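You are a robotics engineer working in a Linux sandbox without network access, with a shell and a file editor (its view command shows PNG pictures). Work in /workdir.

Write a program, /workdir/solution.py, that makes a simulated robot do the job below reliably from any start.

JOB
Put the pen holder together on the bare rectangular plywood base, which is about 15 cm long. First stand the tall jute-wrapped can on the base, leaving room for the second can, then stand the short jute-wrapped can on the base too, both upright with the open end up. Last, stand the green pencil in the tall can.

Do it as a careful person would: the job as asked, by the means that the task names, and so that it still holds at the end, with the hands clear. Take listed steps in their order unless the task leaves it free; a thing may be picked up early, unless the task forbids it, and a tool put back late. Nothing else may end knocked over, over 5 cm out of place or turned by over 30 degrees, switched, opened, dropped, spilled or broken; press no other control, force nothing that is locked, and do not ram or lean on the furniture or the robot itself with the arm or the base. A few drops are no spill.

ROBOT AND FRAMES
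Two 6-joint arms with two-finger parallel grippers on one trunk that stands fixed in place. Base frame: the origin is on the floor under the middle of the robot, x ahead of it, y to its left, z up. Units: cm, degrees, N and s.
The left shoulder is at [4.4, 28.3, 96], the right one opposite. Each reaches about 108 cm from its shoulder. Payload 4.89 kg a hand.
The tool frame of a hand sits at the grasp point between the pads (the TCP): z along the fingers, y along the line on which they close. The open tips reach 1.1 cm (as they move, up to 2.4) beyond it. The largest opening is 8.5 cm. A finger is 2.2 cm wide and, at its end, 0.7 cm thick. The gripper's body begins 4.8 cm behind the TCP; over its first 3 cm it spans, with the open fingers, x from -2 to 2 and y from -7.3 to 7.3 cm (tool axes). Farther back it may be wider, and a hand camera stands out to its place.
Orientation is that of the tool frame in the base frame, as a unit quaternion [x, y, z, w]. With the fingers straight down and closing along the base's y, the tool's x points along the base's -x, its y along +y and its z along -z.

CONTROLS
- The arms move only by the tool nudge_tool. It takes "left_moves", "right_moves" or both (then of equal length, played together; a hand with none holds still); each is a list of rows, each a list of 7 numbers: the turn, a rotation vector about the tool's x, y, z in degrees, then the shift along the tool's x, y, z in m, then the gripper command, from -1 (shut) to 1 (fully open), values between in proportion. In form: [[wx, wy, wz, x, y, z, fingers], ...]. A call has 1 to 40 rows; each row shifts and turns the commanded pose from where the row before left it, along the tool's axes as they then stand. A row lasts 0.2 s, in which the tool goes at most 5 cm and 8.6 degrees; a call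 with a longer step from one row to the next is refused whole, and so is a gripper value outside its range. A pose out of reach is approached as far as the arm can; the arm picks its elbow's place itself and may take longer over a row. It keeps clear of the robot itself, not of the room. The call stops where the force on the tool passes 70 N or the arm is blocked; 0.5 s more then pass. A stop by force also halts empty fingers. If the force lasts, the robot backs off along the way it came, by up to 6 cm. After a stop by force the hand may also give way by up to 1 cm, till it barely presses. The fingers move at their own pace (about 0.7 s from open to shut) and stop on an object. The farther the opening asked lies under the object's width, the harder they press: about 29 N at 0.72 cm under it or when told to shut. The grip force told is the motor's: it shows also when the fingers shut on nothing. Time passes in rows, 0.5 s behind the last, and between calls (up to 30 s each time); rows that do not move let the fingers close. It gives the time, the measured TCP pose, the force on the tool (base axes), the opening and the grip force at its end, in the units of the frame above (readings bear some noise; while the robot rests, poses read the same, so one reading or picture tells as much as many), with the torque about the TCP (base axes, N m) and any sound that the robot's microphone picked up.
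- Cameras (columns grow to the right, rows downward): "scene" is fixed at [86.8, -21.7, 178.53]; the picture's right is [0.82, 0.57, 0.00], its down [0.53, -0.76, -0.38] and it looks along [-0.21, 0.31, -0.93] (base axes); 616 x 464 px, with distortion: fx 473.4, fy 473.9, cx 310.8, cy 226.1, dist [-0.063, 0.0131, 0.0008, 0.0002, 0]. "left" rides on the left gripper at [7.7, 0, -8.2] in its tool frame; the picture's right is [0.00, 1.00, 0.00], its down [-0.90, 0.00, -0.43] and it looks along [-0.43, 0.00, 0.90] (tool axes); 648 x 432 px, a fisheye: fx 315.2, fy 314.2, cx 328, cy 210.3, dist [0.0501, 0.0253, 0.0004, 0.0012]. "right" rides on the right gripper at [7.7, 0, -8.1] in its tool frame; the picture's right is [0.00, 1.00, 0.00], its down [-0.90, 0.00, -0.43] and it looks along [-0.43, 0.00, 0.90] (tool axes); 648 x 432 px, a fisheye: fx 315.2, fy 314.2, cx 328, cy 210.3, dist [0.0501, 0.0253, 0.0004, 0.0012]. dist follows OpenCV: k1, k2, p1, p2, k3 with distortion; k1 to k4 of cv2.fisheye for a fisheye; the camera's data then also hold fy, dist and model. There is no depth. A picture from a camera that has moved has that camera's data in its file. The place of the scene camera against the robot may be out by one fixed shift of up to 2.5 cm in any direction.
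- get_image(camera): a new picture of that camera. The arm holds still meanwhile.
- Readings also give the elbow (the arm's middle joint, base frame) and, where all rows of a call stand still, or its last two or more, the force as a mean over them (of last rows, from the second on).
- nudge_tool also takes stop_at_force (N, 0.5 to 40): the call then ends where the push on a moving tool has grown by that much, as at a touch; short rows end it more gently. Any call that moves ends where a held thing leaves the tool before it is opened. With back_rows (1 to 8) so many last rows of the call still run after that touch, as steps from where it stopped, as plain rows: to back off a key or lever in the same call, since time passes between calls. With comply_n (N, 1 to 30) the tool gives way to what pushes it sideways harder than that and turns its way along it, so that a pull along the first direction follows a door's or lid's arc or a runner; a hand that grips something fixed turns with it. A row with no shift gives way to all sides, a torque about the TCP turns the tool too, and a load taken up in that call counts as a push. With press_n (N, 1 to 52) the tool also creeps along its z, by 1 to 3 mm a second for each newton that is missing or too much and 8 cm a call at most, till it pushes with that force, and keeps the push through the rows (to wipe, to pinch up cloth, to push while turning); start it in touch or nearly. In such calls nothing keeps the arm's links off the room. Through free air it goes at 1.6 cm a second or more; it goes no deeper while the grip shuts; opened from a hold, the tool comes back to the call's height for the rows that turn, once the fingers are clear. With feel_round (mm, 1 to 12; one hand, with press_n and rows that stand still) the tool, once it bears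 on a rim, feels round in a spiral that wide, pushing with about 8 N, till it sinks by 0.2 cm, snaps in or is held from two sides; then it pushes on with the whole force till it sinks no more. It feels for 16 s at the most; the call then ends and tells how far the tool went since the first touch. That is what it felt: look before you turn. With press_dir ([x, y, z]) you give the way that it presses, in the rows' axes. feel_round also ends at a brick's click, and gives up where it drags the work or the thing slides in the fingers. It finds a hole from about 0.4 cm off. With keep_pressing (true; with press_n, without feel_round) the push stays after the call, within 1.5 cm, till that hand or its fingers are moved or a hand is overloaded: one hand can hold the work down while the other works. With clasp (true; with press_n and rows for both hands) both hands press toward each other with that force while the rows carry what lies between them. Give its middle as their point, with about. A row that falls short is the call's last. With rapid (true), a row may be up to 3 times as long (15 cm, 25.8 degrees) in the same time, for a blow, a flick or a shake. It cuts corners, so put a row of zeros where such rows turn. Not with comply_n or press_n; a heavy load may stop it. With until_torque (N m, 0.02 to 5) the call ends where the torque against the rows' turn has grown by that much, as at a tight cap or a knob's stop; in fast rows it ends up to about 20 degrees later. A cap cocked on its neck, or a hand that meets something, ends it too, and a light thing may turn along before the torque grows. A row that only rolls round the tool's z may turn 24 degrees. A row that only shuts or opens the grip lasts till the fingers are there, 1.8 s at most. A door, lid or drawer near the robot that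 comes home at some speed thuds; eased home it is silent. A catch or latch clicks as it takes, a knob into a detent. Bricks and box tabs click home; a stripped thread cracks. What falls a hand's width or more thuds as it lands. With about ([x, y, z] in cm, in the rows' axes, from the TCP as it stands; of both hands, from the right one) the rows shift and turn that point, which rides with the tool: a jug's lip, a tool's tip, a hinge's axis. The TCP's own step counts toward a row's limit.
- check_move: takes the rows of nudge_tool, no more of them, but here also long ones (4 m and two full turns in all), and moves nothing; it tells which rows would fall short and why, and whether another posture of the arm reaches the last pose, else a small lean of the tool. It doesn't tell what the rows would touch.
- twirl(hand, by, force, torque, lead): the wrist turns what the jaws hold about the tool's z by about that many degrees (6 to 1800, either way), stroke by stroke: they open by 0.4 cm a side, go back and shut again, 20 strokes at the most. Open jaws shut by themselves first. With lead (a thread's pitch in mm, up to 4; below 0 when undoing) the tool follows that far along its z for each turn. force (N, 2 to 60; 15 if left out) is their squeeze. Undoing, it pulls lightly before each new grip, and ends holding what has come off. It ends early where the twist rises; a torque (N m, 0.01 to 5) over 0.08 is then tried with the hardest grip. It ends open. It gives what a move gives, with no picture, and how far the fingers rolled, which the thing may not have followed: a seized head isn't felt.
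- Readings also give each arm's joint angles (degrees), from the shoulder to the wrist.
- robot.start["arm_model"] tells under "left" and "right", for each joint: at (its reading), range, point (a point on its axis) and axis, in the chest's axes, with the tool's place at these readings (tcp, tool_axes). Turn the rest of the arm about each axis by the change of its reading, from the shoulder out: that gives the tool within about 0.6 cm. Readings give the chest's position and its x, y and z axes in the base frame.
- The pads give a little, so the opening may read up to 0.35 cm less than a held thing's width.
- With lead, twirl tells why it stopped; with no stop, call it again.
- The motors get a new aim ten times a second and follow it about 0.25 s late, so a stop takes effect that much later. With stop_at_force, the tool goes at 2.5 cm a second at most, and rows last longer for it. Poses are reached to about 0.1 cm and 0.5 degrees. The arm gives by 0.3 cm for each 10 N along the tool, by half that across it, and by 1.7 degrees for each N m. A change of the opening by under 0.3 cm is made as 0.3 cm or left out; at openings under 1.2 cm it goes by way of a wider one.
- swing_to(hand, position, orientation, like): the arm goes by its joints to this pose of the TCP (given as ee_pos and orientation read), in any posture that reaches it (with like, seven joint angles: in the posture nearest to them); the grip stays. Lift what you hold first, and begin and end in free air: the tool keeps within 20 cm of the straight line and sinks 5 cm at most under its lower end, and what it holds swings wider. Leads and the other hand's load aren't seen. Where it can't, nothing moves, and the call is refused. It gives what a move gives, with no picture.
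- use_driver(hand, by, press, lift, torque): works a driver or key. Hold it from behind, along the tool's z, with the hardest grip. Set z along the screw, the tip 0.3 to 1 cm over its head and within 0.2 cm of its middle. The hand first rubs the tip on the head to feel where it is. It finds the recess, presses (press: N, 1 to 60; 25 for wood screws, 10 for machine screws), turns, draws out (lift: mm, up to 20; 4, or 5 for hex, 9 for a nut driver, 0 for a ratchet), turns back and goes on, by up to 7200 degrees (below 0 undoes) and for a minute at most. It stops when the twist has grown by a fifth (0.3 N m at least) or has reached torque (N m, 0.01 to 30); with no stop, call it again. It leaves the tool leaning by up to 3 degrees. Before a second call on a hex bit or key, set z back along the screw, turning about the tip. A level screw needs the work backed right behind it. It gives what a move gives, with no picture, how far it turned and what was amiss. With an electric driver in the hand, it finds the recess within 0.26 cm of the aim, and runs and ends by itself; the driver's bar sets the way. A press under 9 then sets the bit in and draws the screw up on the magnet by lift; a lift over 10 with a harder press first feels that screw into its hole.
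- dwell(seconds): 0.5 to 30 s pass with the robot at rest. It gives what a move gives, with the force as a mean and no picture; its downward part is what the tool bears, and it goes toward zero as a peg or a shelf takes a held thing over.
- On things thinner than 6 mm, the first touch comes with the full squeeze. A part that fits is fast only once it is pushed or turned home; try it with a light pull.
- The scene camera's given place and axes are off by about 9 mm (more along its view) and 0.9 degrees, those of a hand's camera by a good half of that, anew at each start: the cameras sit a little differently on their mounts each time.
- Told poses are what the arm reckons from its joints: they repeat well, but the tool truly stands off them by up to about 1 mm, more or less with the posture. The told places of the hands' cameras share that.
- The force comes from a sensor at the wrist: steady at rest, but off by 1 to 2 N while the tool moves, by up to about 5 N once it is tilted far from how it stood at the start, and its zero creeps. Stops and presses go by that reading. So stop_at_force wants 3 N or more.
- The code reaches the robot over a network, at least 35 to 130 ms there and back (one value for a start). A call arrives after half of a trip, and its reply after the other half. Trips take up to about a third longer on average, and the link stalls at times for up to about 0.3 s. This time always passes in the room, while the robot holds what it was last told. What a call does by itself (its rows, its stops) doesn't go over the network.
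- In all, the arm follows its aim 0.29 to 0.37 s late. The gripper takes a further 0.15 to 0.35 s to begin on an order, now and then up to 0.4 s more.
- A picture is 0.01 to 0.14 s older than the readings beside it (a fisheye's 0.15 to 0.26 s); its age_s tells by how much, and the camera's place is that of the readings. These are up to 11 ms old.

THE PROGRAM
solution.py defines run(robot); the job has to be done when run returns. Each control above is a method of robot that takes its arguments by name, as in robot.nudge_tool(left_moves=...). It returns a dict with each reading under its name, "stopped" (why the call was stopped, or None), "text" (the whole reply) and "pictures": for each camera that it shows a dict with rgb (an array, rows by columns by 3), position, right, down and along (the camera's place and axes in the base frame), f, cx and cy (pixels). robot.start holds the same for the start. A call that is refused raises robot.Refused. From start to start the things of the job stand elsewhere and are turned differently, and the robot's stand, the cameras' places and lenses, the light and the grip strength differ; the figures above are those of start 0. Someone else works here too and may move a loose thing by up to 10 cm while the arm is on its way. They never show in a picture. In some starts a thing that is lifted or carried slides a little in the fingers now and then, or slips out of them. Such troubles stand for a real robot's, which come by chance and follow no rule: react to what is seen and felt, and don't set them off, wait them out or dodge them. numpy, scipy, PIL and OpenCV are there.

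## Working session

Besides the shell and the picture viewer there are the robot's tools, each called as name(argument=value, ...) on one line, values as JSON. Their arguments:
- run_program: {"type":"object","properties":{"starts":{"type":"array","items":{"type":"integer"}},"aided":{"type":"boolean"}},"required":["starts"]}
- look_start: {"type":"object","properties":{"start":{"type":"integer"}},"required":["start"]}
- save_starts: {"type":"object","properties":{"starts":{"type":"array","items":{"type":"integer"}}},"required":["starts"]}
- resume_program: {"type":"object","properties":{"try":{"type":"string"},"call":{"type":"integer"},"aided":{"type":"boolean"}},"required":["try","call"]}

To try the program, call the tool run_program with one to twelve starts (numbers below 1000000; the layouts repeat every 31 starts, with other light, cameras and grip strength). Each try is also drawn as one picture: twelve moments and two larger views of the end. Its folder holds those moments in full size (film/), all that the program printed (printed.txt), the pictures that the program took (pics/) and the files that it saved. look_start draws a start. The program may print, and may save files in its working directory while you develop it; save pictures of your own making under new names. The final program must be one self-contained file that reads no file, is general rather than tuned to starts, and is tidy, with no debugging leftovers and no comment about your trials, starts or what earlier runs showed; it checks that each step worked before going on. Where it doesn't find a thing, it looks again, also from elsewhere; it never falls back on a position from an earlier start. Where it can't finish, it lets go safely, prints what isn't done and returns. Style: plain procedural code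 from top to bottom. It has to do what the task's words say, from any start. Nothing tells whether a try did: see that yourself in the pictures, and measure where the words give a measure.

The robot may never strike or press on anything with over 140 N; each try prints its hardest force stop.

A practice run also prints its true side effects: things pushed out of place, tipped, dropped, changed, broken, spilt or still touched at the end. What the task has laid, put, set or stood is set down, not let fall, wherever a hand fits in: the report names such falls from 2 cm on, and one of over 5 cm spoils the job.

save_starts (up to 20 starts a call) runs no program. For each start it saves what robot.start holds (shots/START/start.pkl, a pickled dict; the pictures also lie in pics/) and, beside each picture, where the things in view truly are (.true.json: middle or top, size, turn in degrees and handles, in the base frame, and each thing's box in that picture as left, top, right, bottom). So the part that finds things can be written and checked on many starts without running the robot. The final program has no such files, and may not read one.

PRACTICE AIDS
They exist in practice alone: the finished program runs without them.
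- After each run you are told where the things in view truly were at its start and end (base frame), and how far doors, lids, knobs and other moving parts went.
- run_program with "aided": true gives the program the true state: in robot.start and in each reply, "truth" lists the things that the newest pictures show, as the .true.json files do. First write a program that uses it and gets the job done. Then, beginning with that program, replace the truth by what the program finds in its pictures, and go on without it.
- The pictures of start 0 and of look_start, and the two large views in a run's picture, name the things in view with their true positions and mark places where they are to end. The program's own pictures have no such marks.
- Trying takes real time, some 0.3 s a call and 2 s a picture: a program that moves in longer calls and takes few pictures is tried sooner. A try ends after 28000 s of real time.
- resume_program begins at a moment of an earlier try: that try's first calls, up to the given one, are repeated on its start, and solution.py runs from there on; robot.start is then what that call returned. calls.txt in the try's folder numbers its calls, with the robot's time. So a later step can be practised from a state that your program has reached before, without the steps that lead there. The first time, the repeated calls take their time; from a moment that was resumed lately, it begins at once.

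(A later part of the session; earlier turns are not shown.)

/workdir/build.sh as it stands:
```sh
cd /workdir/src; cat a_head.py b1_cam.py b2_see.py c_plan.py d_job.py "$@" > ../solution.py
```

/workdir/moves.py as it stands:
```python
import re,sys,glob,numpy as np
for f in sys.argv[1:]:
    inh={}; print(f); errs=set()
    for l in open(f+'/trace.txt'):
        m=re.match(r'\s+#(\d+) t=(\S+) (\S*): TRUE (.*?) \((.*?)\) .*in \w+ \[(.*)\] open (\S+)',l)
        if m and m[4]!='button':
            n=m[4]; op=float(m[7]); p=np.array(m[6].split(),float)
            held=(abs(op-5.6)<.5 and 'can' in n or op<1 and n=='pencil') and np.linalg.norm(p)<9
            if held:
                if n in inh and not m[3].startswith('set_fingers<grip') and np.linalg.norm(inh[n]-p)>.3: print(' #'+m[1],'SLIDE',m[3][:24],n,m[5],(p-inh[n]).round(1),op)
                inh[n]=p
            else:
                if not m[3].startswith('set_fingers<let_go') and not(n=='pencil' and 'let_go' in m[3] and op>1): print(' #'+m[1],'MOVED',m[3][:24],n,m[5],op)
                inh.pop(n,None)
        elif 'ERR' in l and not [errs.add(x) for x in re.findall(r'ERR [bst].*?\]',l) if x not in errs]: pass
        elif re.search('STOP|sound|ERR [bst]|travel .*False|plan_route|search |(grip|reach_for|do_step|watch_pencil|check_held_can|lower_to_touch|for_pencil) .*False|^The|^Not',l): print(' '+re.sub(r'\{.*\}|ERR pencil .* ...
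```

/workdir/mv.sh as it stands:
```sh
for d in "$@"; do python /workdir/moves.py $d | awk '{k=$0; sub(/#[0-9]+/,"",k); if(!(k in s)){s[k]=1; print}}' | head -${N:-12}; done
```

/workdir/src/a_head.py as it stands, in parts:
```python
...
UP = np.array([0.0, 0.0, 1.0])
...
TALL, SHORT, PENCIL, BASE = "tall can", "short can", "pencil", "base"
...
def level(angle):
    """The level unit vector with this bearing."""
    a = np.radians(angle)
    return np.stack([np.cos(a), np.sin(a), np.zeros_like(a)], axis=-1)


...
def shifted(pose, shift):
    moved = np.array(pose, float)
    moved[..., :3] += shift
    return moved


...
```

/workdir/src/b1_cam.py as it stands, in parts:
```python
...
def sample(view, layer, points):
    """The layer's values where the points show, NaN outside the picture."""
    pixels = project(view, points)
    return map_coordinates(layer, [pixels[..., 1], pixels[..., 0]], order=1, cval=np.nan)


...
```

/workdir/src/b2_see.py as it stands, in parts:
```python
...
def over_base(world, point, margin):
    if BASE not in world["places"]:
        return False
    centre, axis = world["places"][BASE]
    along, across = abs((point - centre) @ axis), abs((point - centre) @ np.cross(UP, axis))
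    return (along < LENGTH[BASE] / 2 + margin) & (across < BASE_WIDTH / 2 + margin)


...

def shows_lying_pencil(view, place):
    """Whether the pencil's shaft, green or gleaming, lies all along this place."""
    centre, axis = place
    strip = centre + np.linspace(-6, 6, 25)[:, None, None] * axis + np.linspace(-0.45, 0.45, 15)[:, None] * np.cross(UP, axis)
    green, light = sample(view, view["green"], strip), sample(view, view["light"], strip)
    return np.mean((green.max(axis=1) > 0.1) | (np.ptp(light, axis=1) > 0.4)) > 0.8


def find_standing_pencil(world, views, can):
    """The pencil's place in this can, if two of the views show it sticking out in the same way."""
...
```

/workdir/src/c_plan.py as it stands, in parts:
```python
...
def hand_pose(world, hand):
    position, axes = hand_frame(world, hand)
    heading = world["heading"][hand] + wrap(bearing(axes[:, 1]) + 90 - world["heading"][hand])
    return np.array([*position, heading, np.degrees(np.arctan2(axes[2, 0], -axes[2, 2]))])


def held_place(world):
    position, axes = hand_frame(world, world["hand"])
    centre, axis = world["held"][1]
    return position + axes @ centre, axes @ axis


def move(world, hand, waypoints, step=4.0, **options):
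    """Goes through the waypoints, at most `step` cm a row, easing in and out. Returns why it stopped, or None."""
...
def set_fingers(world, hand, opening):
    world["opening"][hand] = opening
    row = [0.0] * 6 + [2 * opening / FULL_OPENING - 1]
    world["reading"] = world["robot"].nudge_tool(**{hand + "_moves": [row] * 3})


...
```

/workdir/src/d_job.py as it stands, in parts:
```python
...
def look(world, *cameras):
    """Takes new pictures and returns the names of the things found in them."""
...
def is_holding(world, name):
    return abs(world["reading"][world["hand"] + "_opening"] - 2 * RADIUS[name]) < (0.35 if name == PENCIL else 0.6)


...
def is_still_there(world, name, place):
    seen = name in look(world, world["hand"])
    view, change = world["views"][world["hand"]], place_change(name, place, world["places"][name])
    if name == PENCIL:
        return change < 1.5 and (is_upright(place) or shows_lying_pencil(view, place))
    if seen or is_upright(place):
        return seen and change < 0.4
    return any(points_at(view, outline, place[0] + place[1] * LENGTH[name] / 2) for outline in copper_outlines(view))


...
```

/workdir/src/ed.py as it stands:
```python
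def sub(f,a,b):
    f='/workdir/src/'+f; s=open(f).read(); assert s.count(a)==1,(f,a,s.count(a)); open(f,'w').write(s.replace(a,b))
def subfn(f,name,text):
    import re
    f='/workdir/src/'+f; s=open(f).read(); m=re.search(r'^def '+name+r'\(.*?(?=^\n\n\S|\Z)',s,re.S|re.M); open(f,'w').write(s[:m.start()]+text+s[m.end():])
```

View /workdir/pics/s.jpg

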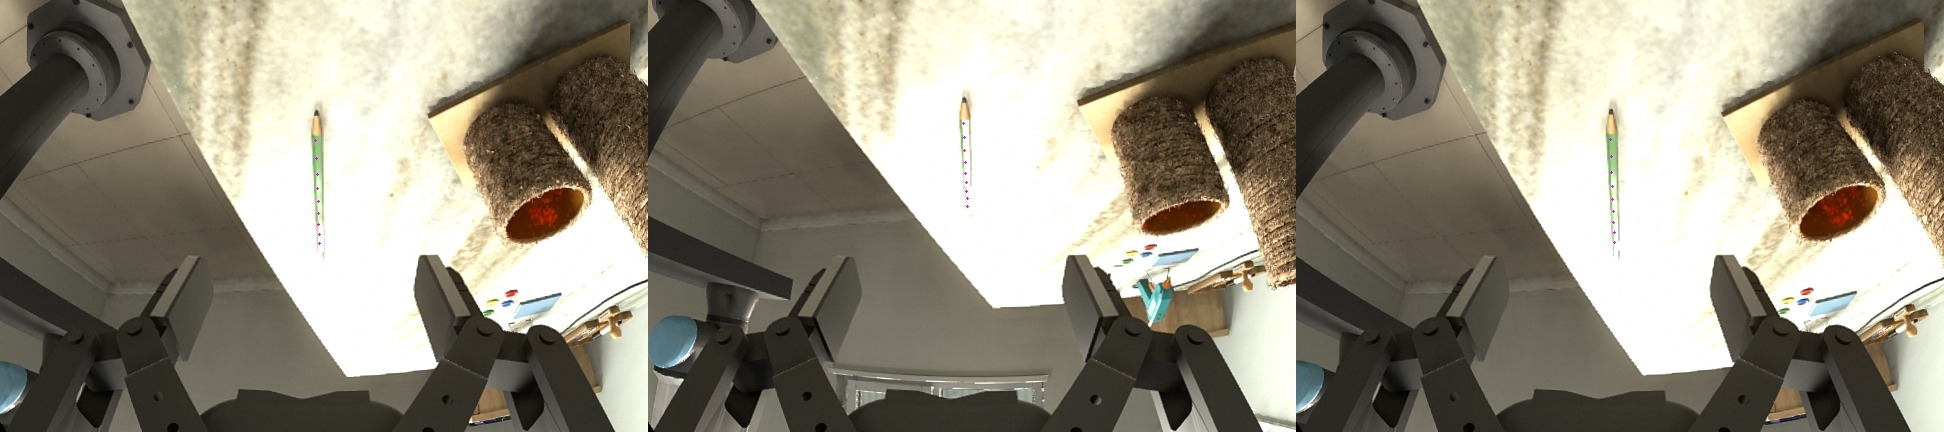

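```bash
cd /workdir/src; python - <<'E'
from ed import *
subfn('b2_see.py','shows_lying_pencil','''def shows_lying_pencil(view, place):
    """Whether the pencil's shaft, green or gleaming, lies all along this place, as far as glare lets one see."""
    centre, axis = place
    across = np.linspace(-0.45, 0.45, 15)[:, None] * np.cross(UP, axis)
    strip = centre + np.linspace(-6, 6, 25)[:, None, None] * axis + across
    green, light = sample(view, view["green"], strip), sample(view, view["light"], strip)
    glare = sample(view, view["rgb"].mean(axis=2), strip).mean(axis=1) > 235
    return np.mean((green.max(axis=1) > 0.1) | (np.ptp(light, axis=1) > 0.3) | glare) > 0.8
''')
f='d_job.py'
sub(f,'''    seen = name in look(world, world["hand"])
''','''    seen = name in look(world, "scene", world["hand"])
''')
sub(f,'(0.35 if name == PENCIL else 0.6)','(0.35 if name == PENCIL else 1.0)')
E
cat > h2.py <<'E'

# drops: each can half over the base's edge, the pencil from over the rim
_done = {}
_chk = check_held_can
def check_held_can(world):
    name = world['held'][0]
    if name not in _done and over_base(world, held_place(world)[0], 1.6):
        _done[name] = 1; print('The hook drops', name); set_fingers(world, world['hand'], 8.0)
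    return _chk(world)
_wp = watch_pencil
def watch_pencil(world):
    if PENCIL not in _done:
        _done[PENCIL] = 1; h = world['hand']; print('The hook drops the pencil')
        move(world, h, [shifted(hand_pose(world, h), -9 * level(hand_pose(world, h)[3]) - 9 * UP) + [0, 0, 0, 0, -25]]); set_fingers(world, h, 3.0); set_fingers(world, h, 0.0)
        return False
    return _wp(world)
E
sh ../build.sh e_dev.py h2.py; cd ..; sed -i 's/abs(op-5.6)<.5/abs(op-5.5)<.7/' moves.py
```

```text
(no output)
```

run_program(starts=[39,41,42,43], aided=true)

```text
start 39: the program ran to its end; ended at 589 s after 426 calls; force stops 0; side effects: none; picture: runs/010_start39/film.png
truly, at the start (base frame, cm): tall jute-wrapped can middle [71.7, 26.9, 83.8], turned -173.0 degrees; plywood base middle [85.8, -4.9, 78.3], turned -60.0 degrees; short jute-wrapped can middle [74.3, -20.7, 81.5], turned 47.0 degrees; pencil middle [89.5, 14.4, 78.4], turned -90.0 degrees
truly, at the end (base frame, cm): tall jute-wrapped can middle [84.2, -2.0, 84.4], turned -173.0 degrees; plywood base middle [85.8, -4.9, 78.3], turned -60.0 degrees; short jute-wrapped can middle [87.5, -8.0, 82.1], turned 53.0 degrees; pencil middle [82.1, -5.6, 78.9], turned -171.0 degrees
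truly, parts that move: loaded hot glue stick slides from 0 (shut) to 46 (open) mm: 0 at the start, 0 to 0 on the way, 0 at the end; glue gun trigger turns from 0 (shut) to 24 (open) degrees: -0 at the start, -0 to -0 on the way, -0 at the end
cpu 40.4

start 41: the program ran to its end; ended at 417 s after 305 calls; force stops 0; side effects: none; picture: runs/010_start41/film.png
truly, at the start (base frame, cm): tall jute-wrapped can middle [88.1, 6.6, 83.8], turned -35.0 degrees; plywood base middle [94.8, -9.4, 78.3], turned 136.0 degrees; short jute-wrapped can middle [68.6, -15.0, 81.5], turned 2.0 degrees; pencil middle [71.7, 7.5, 78.4], turned 175.0 degrees
truly, at the end (base frame, cm): tall jute-wrapped can middle [97.0, -11.3, 84.4], turned -39.0 degrees; plywood base middle [94.7, -9.5, 78.3], turned 137.0 degrees; short jute-wrapped can middle [92.4, -7.0, 82.1], turned 5.0 degrees; pencil middle [92.4, -13.0, 83.1], turned 61.0 degrees
truly, parts that move: glue gun trigger turns from 0 (shut) to 24 (open) degrees: -0 at the start, -0 to -0 on the way, -0 at the end; loaded hot glue stick slides from 0 (shut) to 46 (open) mm: 0 at the start, 0 to 0 on the way, 0 at the end
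cpu 26.6

start 42: the program ran to its end; ended at 433 s after 347 calls; force stops 0; side effects: none; picture: runs/010_start42/film.png
truly, at the start (base frame, cm): tall jute-wrapped can middle [96.1, 13.3, 83.8], turned 95.0 degrees; plywood base middle [101.8, -11.0, 78.3], turned -6.0 degrees; short jute-wrapped can middle [83.1, -13.5, 81.5], turned -31.0 degrees; pencil middle [72.6, -2.7, 78.4], turned 83.0 degrees
truly, at the end (base frame, cm): tall jute-wrapped can middle [105.2, -11.1, 84.4], turned 85.0 degrees; plywood base middle [101.8, -11.0, 78.3], turned -6.0 degrees; short jute-wrapped can middle [98.7, -10.7, 82.1], turned -32.0 degrees; pencil middle [101.7, -14.1, 79.0], turned 84.0 degrees
truly, parts that move: loaded hot glue stick slides from 0 (shut) to 46 (open) mm: 0 at the start, 0 to 0 on the way, 0 at the end; glue gun trigger turns from 0 (shut) to 24 (open) degrees: -0 at the start, -0 to -0 on the way, -0 at the end
cpu 30.8

start 43: the program ran to its end; ended at 439 s after 311 calls; force stops 0; side effects: none; picture: runs/010_start43/film.png
truly, at the start (base frame, cm): tall jute-wrapped can middle [71.5, 32.9, 83.8], turned -79.0 degrees; plywood base middle [92.7, 11.1, 78.3], turned -163.0 degrees; short jute-wrapped can middle [81.9, -27.4, 81.5], turned -24.0 degrees; pencil middle [74.4, 17.3, 78.4], turned 83.0 degrees
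truly, at the end (base frame, cm): tall jute-wrapped can middle [95.9, 12.0, 84.4], turned -79.0 degrees; plywood base middle [92.7, 11.2, 78.3], turned -162.0 degrees; short jute-wrapped can middle [89.6, 10.4, 82.1], turned -9.0 degrees; pencil middle [92.1, 15.9, 85.8], turned 134.0 degrees
truly, parts that move: glue gun trigger turns from 0 (shut) to 24 (open) degrees: -0 at the start, -0 to -0 on the way, -0 at the end; loaded hot glue stick slides from 0 (shut) to 46 (open) mm: 0 at the start, 0 to 0 on the way, 0 at the end
cpu 29.3
```

```bash
cd /workdir; N=22 sh mv.sh runs/010_*
```

```text
runs/010_start39
 #28 search (tall can) -> True
 #43 SLIDE move<grip<g<pick<do_step tall can [71.8, 26.8, 85.3], -174.0, 0 [-0.3  0.   0.5] 5.68
 The hook drops tall can
 #57 MOVED set_fingers<check_held_c tall can [82.2, 2.4, 84.4], -174.0, 7 8.07
 #59 check_held_can () -> False ([-3.22 -1.13  4.1 ] [ 0.57 -0.   -0.82])
 #61 MOVED move<let_go<g<carry_can< tall can [82.0, 2.9, 84.3], -173.0, 10 7.36
 #65 look (scene left) ->    ERR tall can [-0.51  0.79 -0.45]
 The hook drops short can
 #122 MOVED set_fingers<check_held_c short can [83.1, -11.7, 81.9], 48.0, 8 8.05
 #124 check_held_can () -> False ([-1.67 -0.93  1.64] [ 0.57  0.   -0.82])
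 #126 MOVED move<let_go<g<carry_can< short can [83.1, -11.9, 81.9], 52.0, 8 7.25
 #130 look (scene right) ->    ERR short can [-0.43 -0.31 -0.4 ]
 #142 look (scene right) ->    ERR short can [-0.24 -0.46 -0.4 ]
 The hook drops the pencil
 #188 MOVED set_fingers<watch_pencil pencil [81.1, -5.2, 82.9], -180.0, 39 2.99
 #212 MOVED set_fingers<grip<g<pick< short can [87.4, -7.7, 82.1], 52.0, 0 0.64
 #213 SLIDE move<grip<g<pick<do_step pencil [81.2, -5.3, 84.5], 180.0, 36 [ 0.1 -0.   0.4] 0.64
 #213 plan_route (left [ 82.76  -0.18 107.09 307.5   65.18]) -> None
 #213 travel (left [ 82.76  -0.18 107.09 307.5   65.18]) -> False
 #213 plan_route (left [ 76.59  -5.25  82.8  179.86 -24.82]) -> None
 #213 travel (left [ 76.59  -5.25  82.8  179.86 -24.82]) -> False
runs/010_start41
 The hook drops tall can
 #49 MOVED set_fingers<check_held_c tall can [92.6, -1.8, 84.2], -34.0, 9 8.07
 #51 check_held_can () -> False ([-1.82 -1.22  4.37] [ 0.57 -0.   -0.82])
 #53 MOVED move<let_go<g<carry_can< tall can [92.6, -1.8, 84.2], -34.0, 9 7.36
 #57 look (scene right) ->    ERR tall can [-0.06  0.83 -0.37]
 #69 look (scene right) ->    ERR tall can [-0.19  0.61 -0.37]
 #70 MOVED set_fingers<grip<g<pick< base [94.7, -9.4, 78.3], 136.0, 0 5.76
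 #83 SLIDE move<carry_can<do_step<g tall can [96.5, -12.4, 84.5], -41.0, 2 [-0.9 -0.1  0.9] 5.68
 #83 MOVED move<carry_can<do_step<g base [94.8, -9.4, 78.3], 136.0, 0 5.68
 The hook drops short can
 #124 MOVED set_fingers<check_held_c short can [86.6, -8.8, 81.9], 4.0, 8 8.04
 #126 check_held_can () -> False ([-1.63  0.81  1.76] [ 0.57  0.   -0.82])
 #132 look (scene right) ->   ERR short can [-0.42 -0.29 -0.42]
 #145 look (scene left) ->   ERR short can [-0.52 -0.08 -0.42]
 #146 MOVED set_fingers<grip<g<pick< tall can [97.0, -11.3, 84.4], -39.0, 0 5.64
 #146 MOVED set_fingers<grip<g<pick< base [94.7, -9.5, 78.3], 137.0, 0 5.64
 #175 search (pencil) -> True
 The hook drops the pencil
 #195 MOVED set_fingers<watch_pencil pencil [92.4, -13.0, 83.1], 61.0, 50 2.99
 #214 reach_for (pencil [ 93.93 -10.61  92.84  45.    65.  ]) -> False
 #259 search (pencil) -> False
runs/010_start42
 The hook drops tall can
 #49 MOVED set_fingers<check_held_c tall can [103.3, -5.0, 84.2], 91.0, 8 8.04
 #51 check_held_can () -> False ([-3.03 -1.19  4.23] [ 0.75 -0.   -0.66])
 #53 MOVED move<let_go<g<carry_can< tall can [103.3, -5.0, 84.2], 91.0, 8 7.36
 #57 look (scene right) ->    ERR tall can [-0.    0.73 -0.32]
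 #122 search (short can) -> True
 The hook drops short can
 #144 MOVED set_fingers<check_held_c short can [92.2, -11.5, 81.8], -31.0, 7 8.01
 #146 check_held_can () -> False ([-2.92  0.41  1.03] [ 0.58  0.   -0.82])
 #152 look (scene right) ->   ERR short can [-0.4  -0.06 -0.31]
 #165 MOVED set_fingers<grip<g<pick< tall can [105.2, -11.1, 84.4], 86.0, 0 5.63
 #220 search (pencil) -> True
 The hook drops the pencil
 #240 MOVED set_fingers<watch_pencil pencil [101.7, -14.1, 79.0], 84.0, 87 3.0
 #267 search_cans_for_pencil () -> False
 #346 do_step (pencil 0) -> False
 Not in place: pencil
runs/010_start43
 The hook drops tall can
 #64 MOVED set_fingers<check_held_c tall can [90.5, 16.9, 84.2], -79.0, 6 8.05
 #66 check_held_can () -> False ([-2.84 -1.08  4.  ] [ 0.57 -0.   -0.82])
 #68 MOVED move<let_go<g<carry_can< tall can [90.3, 17.1, 84.2], -79.0, 8 7.36
 #72 look (scene left) ->   ERR tall can [-0.04  0.71 -0.28]
 #84 look (scene left) ->   ERR tall can [-0.18  0.62 -0.28]
 #85 MOVED set_fingers<grip<g<pick< base [92.6, 11.3, 78.3], -163.0, 0 5.68
 The hook drops short can
 #139 MOVED set_fingers<check_held_c short can [88.3, 4.6, 81.9], -7.0, 8 7.99
 #141 check_held_can () -> False ([-1.68  1.17  2.19] [ 0.57 -0.   -0.82])
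 #143 MOVED move<let_go<g<carry_can< short can [88.3, 4.8, 81.9], -9.0, 8 7.19
 #147 look (scene right) ->    ERR short can [-0.01 -0.65 -0.33]
 #156 look (scene left) ->    ERR short can [ 0.02 -0.5  -0.33]
 #161 MOVED set_fingers<grip<g<pick< tall can [95.9, 12.0, 84.4], -79.0, 0 5.61
 #161 MOVED set_fingers<grip<g<pick< base [92.7, 11.2, 78.3], -162.0, 0 5.61
 #190 search (pencil) -> True
 #195 MOVED move<reach_for<g<pick<do pencil [81.1, 20.9, 78.4], 82.0, 61 3.04
 #196 MOVED settle<look<g<is_still_t pencil [81.1, 20.9, 78.4], 82.0, 54 3.04
 #200 reach_for (pencil [ 73.97  12.84  80.8  262.56 -25.  ]) -> False
 #217 reach_for (pencil [ 82.01  26.43  80.8   81.74 -25.  ]) -> False
 The hook drops the pencil
```

```bash
cd /workdir && cat build.sh && wc -l src/*.py && cat src/a_head.py
```

```text
cd /workdir/src; cat a_head.py b1_cam.py b2_see.py c_plan.py d_job.py "$@" > ../solution.py
   92 src/a_head.py
  129 src/b1_cam.py
  275 src/b2_see.py
   42 src/b_truth.py
  429 src/c_plan.py
  391 src/d_job.py
   15 src/data.py
   67 src/e_dev.py
    5 src/ed.py
   16 src/h1.py
   16 src/h2.py
   20 src/t1.py
   18 src/t10.py
   11 src/t11.py
   12 src/t12.py
   79 src/t13.py
   14 src/t14.py
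    5 src/t15.py
   14 src/t2.py
   13 src/t3.py
   12 src/t4.py
   22 src/t5.py
   16 src/t6.py
   19 src/t7.py
    9 src/t8.py
   19 src/t9.py
 1760 total
"""Puts the pen holder together: the tall can and the short can on the base, the pencil in the tall can.

Lengths are in cm, angles in degrees, places in the base frame.
A hand's pose is [x, y, z, heading, pitch]; the line on which the fingers close stays level. The heading is
the side on which the hand's camera stands, and a positive pitch tilts the fingers from straight down toward it.
A thing's place is (centre, axis); the axis points to a can's open end, along the pencil or along the base.
All that is known about the robot and the table is kept in one dict, `world`.
"""
import itertools

import cv2
import numpy as np
from scipy.ndimage import map_coordinates
from scipy.optimize import least_squares
from scipy.spatial import ConvexHull, cKDTree
from scipy.spatial.transform import Rotation

HANDS = ("left", "right")
CAMERAS = ("scene", "left", "right")
UP = np.array([0.0, 0.0, 1.0])
FULL_OPENING = 8.5
FAR_LIMIT = 122  # nothing farther ahead can be reached

TALL, SHORT, PENCIL, BASE = "tall can", "short can", "pencil", "base"
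CANS = (TALL, SHORT)
LENGTH = {TALL: 11.7, SHORT: 7.0, PENCIL: 17.2, BASE: 14.0}
RADIUS = {TALL: 2.85, SHORT: 2.8, PENCIL: 0.38}
BASE_WIDTH, BASE_THICKNESS = 8.0, 0.6
CAN_FLOOR = 1.0  # the inner floor's height over a can's foot
MOUTH_RADIUS, MOUTH_DEPTH = 2.37, 0.1  # the copper-coloured circle inside a can's rim
RIM_COVER = 0.1  # how much of that circle's radius the rim hides when seen at 45 degrees
GREEN_LENGTH = 13.5  # the pencil's painted part
SLOT_OFFSET = 3.35  # from the middle of the base to the middle of the tall can
PLACE_TOLERANCE = 0.8  # a can that far from its place still stands wholly on the base
CARRY_HEIGHT = 2.0  # of a carried can's foot over the table


# ---------------------------------------------------------------- geometry

def unit(v):
    return v / (np.linalg.norm(v, axis=-1, keepdims=True) + 1e-12)


def level(angle):
    """The level unit vector with this bearing."""
    a = np.radians(angle)
    return np.stack([np.cos(a), np.sin(a), np.zeros_like(a)], axis=-1)


def bearing(v):
    return np.degrees(np.arctan2(v[..., 1], v[..., 0]))


def wrap(angle):
    return (angle + 180) % 360 - 180


def flat_distance(a, b):
    return np.linalg.norm(a[..., :2] - b[..., :2], axis=-1)


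def tool_axes(pose):
    """The tool's x, y and z as columns, for one pose or many."""
    ahead, pitch = level(pose[..., 3]), np.radians(pose[..., 4:5])
    x = ahead * np.cos(pitch) + UP * np.sin(pitch)
    z = ahead * np.sin(pitch) - UP * np.cos(pitch)
    return np.stack([x, np.cross(z, x), z], axis=-1)


def shifted(pose, shift):
    moved = np.array(pose, float)
    moved[..., :3] += shift
    return moved


def is_upright(place):
    return abs(place[1][2]) > 0.7


def ring(axis, count):
    """Unit vectors spread evenly round an axis."""
    u = unit(np.cross(axis, level(0.0) if abs(axis[2]) > 0.7 else UP))
    turns = np.linspace(0, 2 * np.pi, count, endpoint=False)[:, None]
    return np.cos(turns) * u + np.sin(turns) * np.cross(axis, u)


def place_change(name, a, b):
    """About how far any part of a thing has moved between two places."""
    turn = min(np.linalg.norm(a[1] - b[1]), np.linalg.norm(a[1] + b[1]))
    return np.linalg.norm(a[0] - b[0]) + turn * LENGTH[name] / 2
```

```bash
cd /workdir && cat src/d_job.py
```

```text
# ---------------------------------------------------------------- looking

def take_picture(world, camera):
    return world["robot"].get_image(camera=camera)["pictures"][camera]


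def settle(world):
    """Lets the arm come to rest, so that pictures and readings agree."""
    world["reading"] = world["robot"].dwell(seconds=0.5)


def note_place(world, view, name, place):
    """Takes over a place that differs from the known one by more than this view could be wrong."""
    known = world["places"].get(name)
    doubt = pixel_size(view, place[0]) * (4 if name == PENCIL else 2.5) / max(unit(view["origin"] - place[0])[2], 0.2)
    if known is None or place_change(name, known, place) > doubt:
        world["places"][name] = place


def note_things(world, view):
    """Updates the places of the things that the view shows, and returns their names."""
    found = {BASE: find_base(world, view)}
    if found[BASE]:
        note_place(world, view, BASE, found[BASE])
    found.update(find_cans(world, view))
    if not (world["held"] and world["held"][0] == PENCIL):
        found[PENCIL] = find_lying_pencil(world, view)
    seen = {name for name, place in found.items() if place}
    for name in seen:
        note_place(world, view, name, found[name])
    world["clutter"] = apart_from_things(world, world["clutter"])
    return seen


def look(world, *cameras):
    """Takes new pictures and returns the names of the things found in them."""
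    settle(world)
    seen = set()
    for camera in cameras:
        world["views"][camera] = make_view(world, camera, take_picture(world, camera))
        seen |= note_things(world, world["views"][camera])
    return seen


def survey(world, ahead):
    """Looks over the table from several sides, calibrates the cameras and finds the things; tells whether it could."""
    scene_picture = take_picture(world, "scene")
    world["error"] = dict.fromkeys(CAMERAS, np.zeros(6))
    shots = []
    for hand, side in (("right", -1), ("left", 1)):
        move(world, hand, [[ahead - 10, 28 * side, world["robot"].start[hand + "_ee_pos"][2], 180 - 15 * side, -20]])
        settle(world)
        shots.append((hand, take_picture(world, hand)))
    world["table"] = rough_table_height(corrected(scene_picture, np.zeros(6)),
                                        [corrected(picture, np.zeros(6)) for _, picture in shots])
    for hand, side in (("right", -1), ("left", 1)):
        use_hand(world, hand)
        for height, turn, pitch in ((28, 55, -5), (24, 135, 48)):
            travel(world, hand, np.array([ahead, 13 * side, world["table"] + height, 180 + turn * side, pitch]))
            settle(world)
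            shots.append((hand, take_picture(world, hand)))
    if not calibrate(world, scene_picture, shots):
        return False
    views = [make_view(world, camera, picture) for camera, picture in [("scene", scene_picture)] + shots]
    world["clutter"] = map_clutter(world, views)
    for view in views:
        note_things(world, view)
    return True


def look_from(world, point, side):
    """Looks at a point with a hand's camera, from above or slanting toward this bearing; returns what it found."""
    wanted = -UP if side is None else unit(level(side) - UP)
    best_cost, best = np.inf, None
    for hand in HANDS:
        poses, costs = viewing_poses(world, hand, point, 30, (-20, -5, 10, 25, 40, 55, 70))
        costs += 40 * np.linalg.norm(tool_axes(poses) @ world["arm"][hand]["camera"][1] - wanted, axis=1)
        if costs.min() < best_cost:
            best_cost, best = costs.min(), (hand, poses[costs.argmin()])
    if best:
        use_hand(world, best[0])
        travel(world, *best)
    return look(world, "scene", world["hand"])


def search(world, name):
    """Looks for a thing where it was last seen, from several sides, and then all over the table."""
    stops = [(spot, None) for spot in ((78, 25), (100, 20), (72, 0), (100, -20), (78, -25))]
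    if name in world["places"]:
        stops = [(world["places"][name][0][:2], side) for side in (None, 0, 90, 180, 270)] + stops
    for spot, side in stops:
        if name in look_from(world, np.append(spot, world["table"] + 3), side):
            return True
        fallen = name in CANS and find_fallen_can(world, world["views"][world["hand"]], name)
        if fallen:
            world["places"][name] = fallen
            return True
    return False


def search_cans_for_pencil(world):
    """Looks at the cans from one side after another, until the pencil shows in one of them or on the table."""
    seen = look(world, *CAMERAS)
    views = [world["views"][camera] for camera in CAMERAS]
    for side in (None, 0, 90, 270, 180):
        if side is not None:
            seen = look_from(world, world["places"][TALL][0] + UP * LENGTH[TALL] / 2, side)
            views.append(world["views"][world["hand"]])
        standing = find_standing_pencil(world, views, TALL) or find_standing_pencil(world, views, SHORT)
        if standing:
            world["places"][PENCIL] = standing
        if standing or PENCIL in seen:
            return True
    return False


# ---------------------------------------------------------------- picking and placing

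def is_holding(world, name):
    return abs(world["reading"][world["hand"] + "_opening"] - 2 * RADIUS[name]) < (0.35 if name == PENCIL else 1.0)


def let_go(world, name):
    """Opens the fingers and draws the hand back."""
    hand = world["hand"]
    if world["held"]:
        world["places"][name], world["held"] = held_place(world), None
    set_fingers(world, hand, release_opening(name))
    move(world, hand, [stand_off(hand_pose(world, hand), 9)], step=1.5)
    set_fingers(world, hand, FULL_OPENING)


def is_still_there(world, name, place):
    seen = name in look(world, "scene", world["hand"])
    view, change = world["views"][world["hand"]], place_change(name, place, world["places"][name])
    if name == PENCIL:
        return change < 1.5 and (is_upright(place) or shows_lying_pencil(view, place))
    if seen or is_upright(place):
        return seen and change < 0.4
    return any(points_at(view, outline, place[0] + place[1] * LENGTH[name] / 2) for outline in copper_outlines(view))


def reach_for(world, name, pose):
    """Brings the open hand round the thing in stages. Backs off if a look on the way shows it elsewhere."""
    hand, place = world["hand"], world["places"][name]
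    if not travel(world, hand, stand_off(pose, 9)) or not is_still_there(world, name, place):
        return False
    world["opening"][hand] = working_opening(name, askew=abs(tool_axes(pose)[:, 1] @ place[1]) > 0.1)
    for height in (4.0, 1.3) if name == PENCIL else (5.0, 0.0):
        stopped = move(world, hand, [stand_off(pose, height)], step=0.5, stop_at_force=6)
        if stopped or not is_still_there(world, name, place):
            move(world, hand, [stand_off(pose, 9)])
            set_fingers(world, hand, FULL_OPENING)
            return False
    return True


def grip(world, name, pose):
    """Closes the fingers on the thing and lifts it a little; tells whether they hold it."""
    hand = world["hand"]
    if name == PENCIL:
        lower_to_touch(world, hand, pose, 0.8)
        growth = (tip_reach(0) - tip_reach(world["opening"][hand])) * np.cos(np.radians(pose[4]))
        move(world, hand, [shifted(hand_pose(world, hand), (growth + 0.03) * UP)], step=0.5)
    set_fingers(world, hand, 0.0)
    if not is_holding(world, name):
        let_go(world, name)
        return False
    centre, axis = world["places"].pop(name)
    position, axes = hand_frame(world, hand)
    centre, axis = (centre - position) @ axes * [1, 0, 1], unit(axis @ axes * [1, 0, 1])
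    world["held"] = (name, (centre, -axis if name == PENCIL and axis[0] < 0 else axis))
    move(world, hand, [shifted(hand_pose(world, hand), CARRY_HEIGHT * UP)], step=1.2)
    return True


def pick(world, name):
    """Plans the thing's next move and picks it up. Returns the pose and resting place planned for it, or None."""
    places = world["places"]
    for _ in range(6):
        _, take, put, rest = plan_transfer(world, places, name, goal_place(world, places, name, world["tall_end"]))
        if take is None:
            return None
        use_hand(world, HANDS[int(take[5])])
        if reach_for(world, name, take[:5]) and grip(world, name, take[:5]):
            return put[:5], rest
        world["failed_takes"].append(take)
        if name not in look(world, "scene", world["hand"]):
            return None
    return None


def check_held_can(world):
    """Looks round and measures how the can sits in the fingers; tells whether it is still in them."""
    hand, (name, (centre, axis)) = world["hand"], world["held"]
    look(world, hand)
    view, (position, axes) = world["views"][hand], hand_frame(world, hand)
    to_mouth = axis * (LENGTH[name] / 2 - MOUTH_DEPTH)
    expected = position + axes @ (centre + to_mouth)
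    for outline in copper_outlines(view):
        if len(outline) > 150 and points_at(view, outline, expected):
            mouth, _, share = fit_mouth(view, outline, lambda n: (n, axes @ axis), expected)
            if share > 0.5 and np.linalg.norm(mouth - expected) < 5:
                world["held"] = (name, ((mouth - position) @ axes - to_mouth, axis))
    return is_holding(world, name)


def pose_for(world, place, planned):
    """The pose, with the planned heading, in which the hand has its load at this place."""
    centre, axis = world["held"][1]
    pose = np.array(planned)
    if is_upright(place):
        pose[4] = np.degrees(np.arctan2(axis[0], -axis[2]))
    pose[:3] = place[0] - tool_axes(pose) @ centre
    return pose


def load_height(world):
    """The height of the load's lowest point over the table."""
    return rod_points(world["held"][0], held_place(world))[:, 2].min() - world["table"]


def room_below(world):
    """How far the load is, seen from above, from anything but flat ground."""
    name = world["held"][0]
    return ground_plan(world, world["places"], name).query(rod_points(name, held_place(world))[:, :2])[0].min()


def set_down(world):
    """Lowers the load until it bears on what is under it, and lets go."""
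    hand = world["hand"]
    pose = shifted(hand_pose(world, hand), -load_height(world) * UP)
    if load_height(world) < 3 or not move(world, hand, [shifted(pose, 2.6 * UP)], step=0.4, stop_at_force=4):
        lower_to_touch(world, hand, pose, 0.8)
    let_go(world, world["held"][0])


def carry_can(world, planned, rest):
    """Carries the can low over the table to its place, in short legs with a look after each, and sets it down."""
    hand, (name, first_hold) = world["hand"], world["held"]
    route, planned_among = [], {}
    for _ in range(40):
        if not check_held_can(world):
            let_go(world, name)
            return
        if place_change(name, first_hold, world["held"][1]) > 1.2 and room_below(world) > 1.5:
            break
        if load_height(world) < CARRY_HEIGHT - 0.4:
            move(world, hand, [shifted(hand_pose(world, hand), (CARRY_HEIGHT - load_height(world)) * UP)], step=1.2)
        goal = rest or goal_place(world, world["places"], name, world["tall_end"])
        above = shifted(pose_for(world, goal, planned), (CARRY_HEIGHT - (0 if rest else BASE_THICKNESS)) * UP)
        if pose_distance(hand_pose(world, hand), above) < 0.25:
            break
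        moved = any(place_change(other, place, world["places"][other]) > 1 for other, place in planned_among.items())
        if moved or len(route) == 0 or pose_distance(route[-1], above) > 0.3:
            route, planned_among = plan_route(world, hand, above), dict(world["places"])
            if route is None:
                break
        count = int(np.clip(room_below(world), 3, 12) / 1.4)
        move(world, hand, route[:count], step=2)
        route = route[count:]
    set_down(world)


def watch_pencil(world):
    """Measures how the pencil sits in the fingers with the other hand's camera; tells whether it could."""
    hand, watcher = world["hand"], other_hand(world["hand"])
    position, axes = hand_frame(world, hand)
    centre, axis = held_place(world)
    poses, costs = viewing_poses(world, watcher, centre - 7 * axis, 34, (-45, -30, 80))
    costs += 40 * (1 - np.abs(tool_axes(poses) @ world["arm"][watcher]["camera"][1] @ axes[:, 1]))
    along, across = np.meshgrid(np.arange(-13, 4, 0.15), np.arange(-9, 9, 0.15))
    plane = centre + along[..., None] * axis + across[..., None] * np.cross(axes[:, 1], axis)
    for index in np.argsort(costs)[:4]:
        if not np.isfinite(costs[index]) or not travel(world, watcher, poses[index]):
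            continue
        look(world, watcher)
        for middle, direction, length in green_lines(world["views"][watcher], plane):
            direction = direction * np.sign(direction @ axis)
            if length > 6 and np.linalg.norm(np.cross(position - middle, direction)) < 4:
                middle = middle + direction * (GREEN_LENGTH - length) / 2
                world["held"] = (PENCIL, ((middle - position) @ axes, direction @ axes))
                return True
    return False


def bring_pencil_over(world, planned, rest):
    """Brings the pencil over its resting place, or upright over the tall can's mouth; tells whether it is there."""
    hand = world["hand"]
    for attempt in range(5):
        goal = rest or goal_place(world, world["places"], PENCIL, world["tall_end"])
        above = shifted(pose_for(world, goal, planned), lift_height(PENCIL, goal) * UP)
        if attempt and pose_distance(hand_pose(world, hand), above) < 0.7 + 0.2 * attempt:
            return True
        if not travel(world, hand, above) or not is_holding(world, PENCIL):
            break
        if not rest:
            watch_pencil(world)
    return False


def carry_pencil(world, planned, rest):
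    """Sets the pencil down at its place, or back where it lay if it cannot get there."""
    lifted = hand_pose(world, world["hand"])
    if not bring_pencil_over(world, planned, rest) and is_holding(world, PENCIL):
        travel(world, world["hand"], lifted)
    if is_holding(world, PENCIL):
        set_down(world)
    else:
        let_go(world, PENCIL)


# ---------------------------------------------------------------- the job

def is_done(world, name, tolerance):
    places = world["places"]
    if not {BASE, TALL, name} <= set(places) or not is_upright(places[name]):
        return False
    miss = flat_distance(places[name][0], goal_place(world, places, name, world["tall_end"])[0])
    return miss < tolerance + (MOUTH_RADIUS if name == PENCIL else 0)


def locate(world, name):
    """Makes sure of a thing's place with new pictures; tells whether it was found."""
    if name == PENCIL and PENCIL in world["places"] and is_upright(world["places"][PENCIL]):
        found = search_cans_for_pencil(world)
    else:
        found = name in look(world, "scene", world["hand"])
    if found or search(world, name):
        return True
    world["places"].pop(name, None)
    return False


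def do_step(world, name, tolerance):
    """Brings a thing to where it belongs, again if need be; tells whether it was seen there."""
    for attempt in range(10):
        if not locate(world, name):
            print(f"The {name} cannot be found.")
            return False
        if is_done(world, name, min(tolerance + 0.05 * attempt, PLACE_TOLERANCE)):
            return True
        plan = pick(world, name)
        if plan is None:
            search(world, name)
        elif name == PENCIL:
            carry_pencil(world, *plan)
        else:
            carry_can(world, *plan)
    return locate(world, name) and is_done(world, name, PLACE_TOLERANCE)


def do_job(world):
    if not (survey(world, 81) or survey(world, 76)):
        print("The table could not be measured.")
        return
    for name in (BASE, TALL, SHORT, PENCIL):
        if name not in world["places"] and not search(world, name):
            print(f"The {name} cannot be found.")
            return
    world["tall_end"] = choose_tall_end(world)
    for name, tolerance in ((TALL, 0.45), (SHORT, 0.45), (TALL, PLACE_TOLERANCE), (PENCIL, 0)):
        if not do_step(world, name, tolerance):
            return


def clear_hands(world):
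    """Sets down what is still held and draws both arms back from the table."""
    if world["held"]:
        set_down(world)
    for hand in (other_hand(world["hand"]), world["hand"]):
        park(world, hand)


def run(robot):
    world = {
        "robot": robot, "reading": robot.start, "hand": "left", "held": None, "places": {}, "views": {},
        "arm": {hand: arm_dimensions(robot.start, hand) for hand in HANDS}, "clutter": np.zeros((0, 3)),
        "heading": dict.fromkeys(HANDS, 180.0), "opening": dict.fromkeys(HANDS, FULL_OPENING),
        "tall_end": level(0.0), "failed_takes": [],
    }
    for part in (do_job, clear_hands):
        try:
            part(world)
        except robot.Refused as refusal:
            print("The robot refused a move:", refusal)
    undone = [name for name in (TALL, SHORT, PENCIL) if not is_done(world, name, PLACE_TOLERANCE)]
    if undone:
        print("Not in place:", ", ".join(undone))
    else:
        print("Done: both cans stand on the base and the pencil stands in the tall can.")
```

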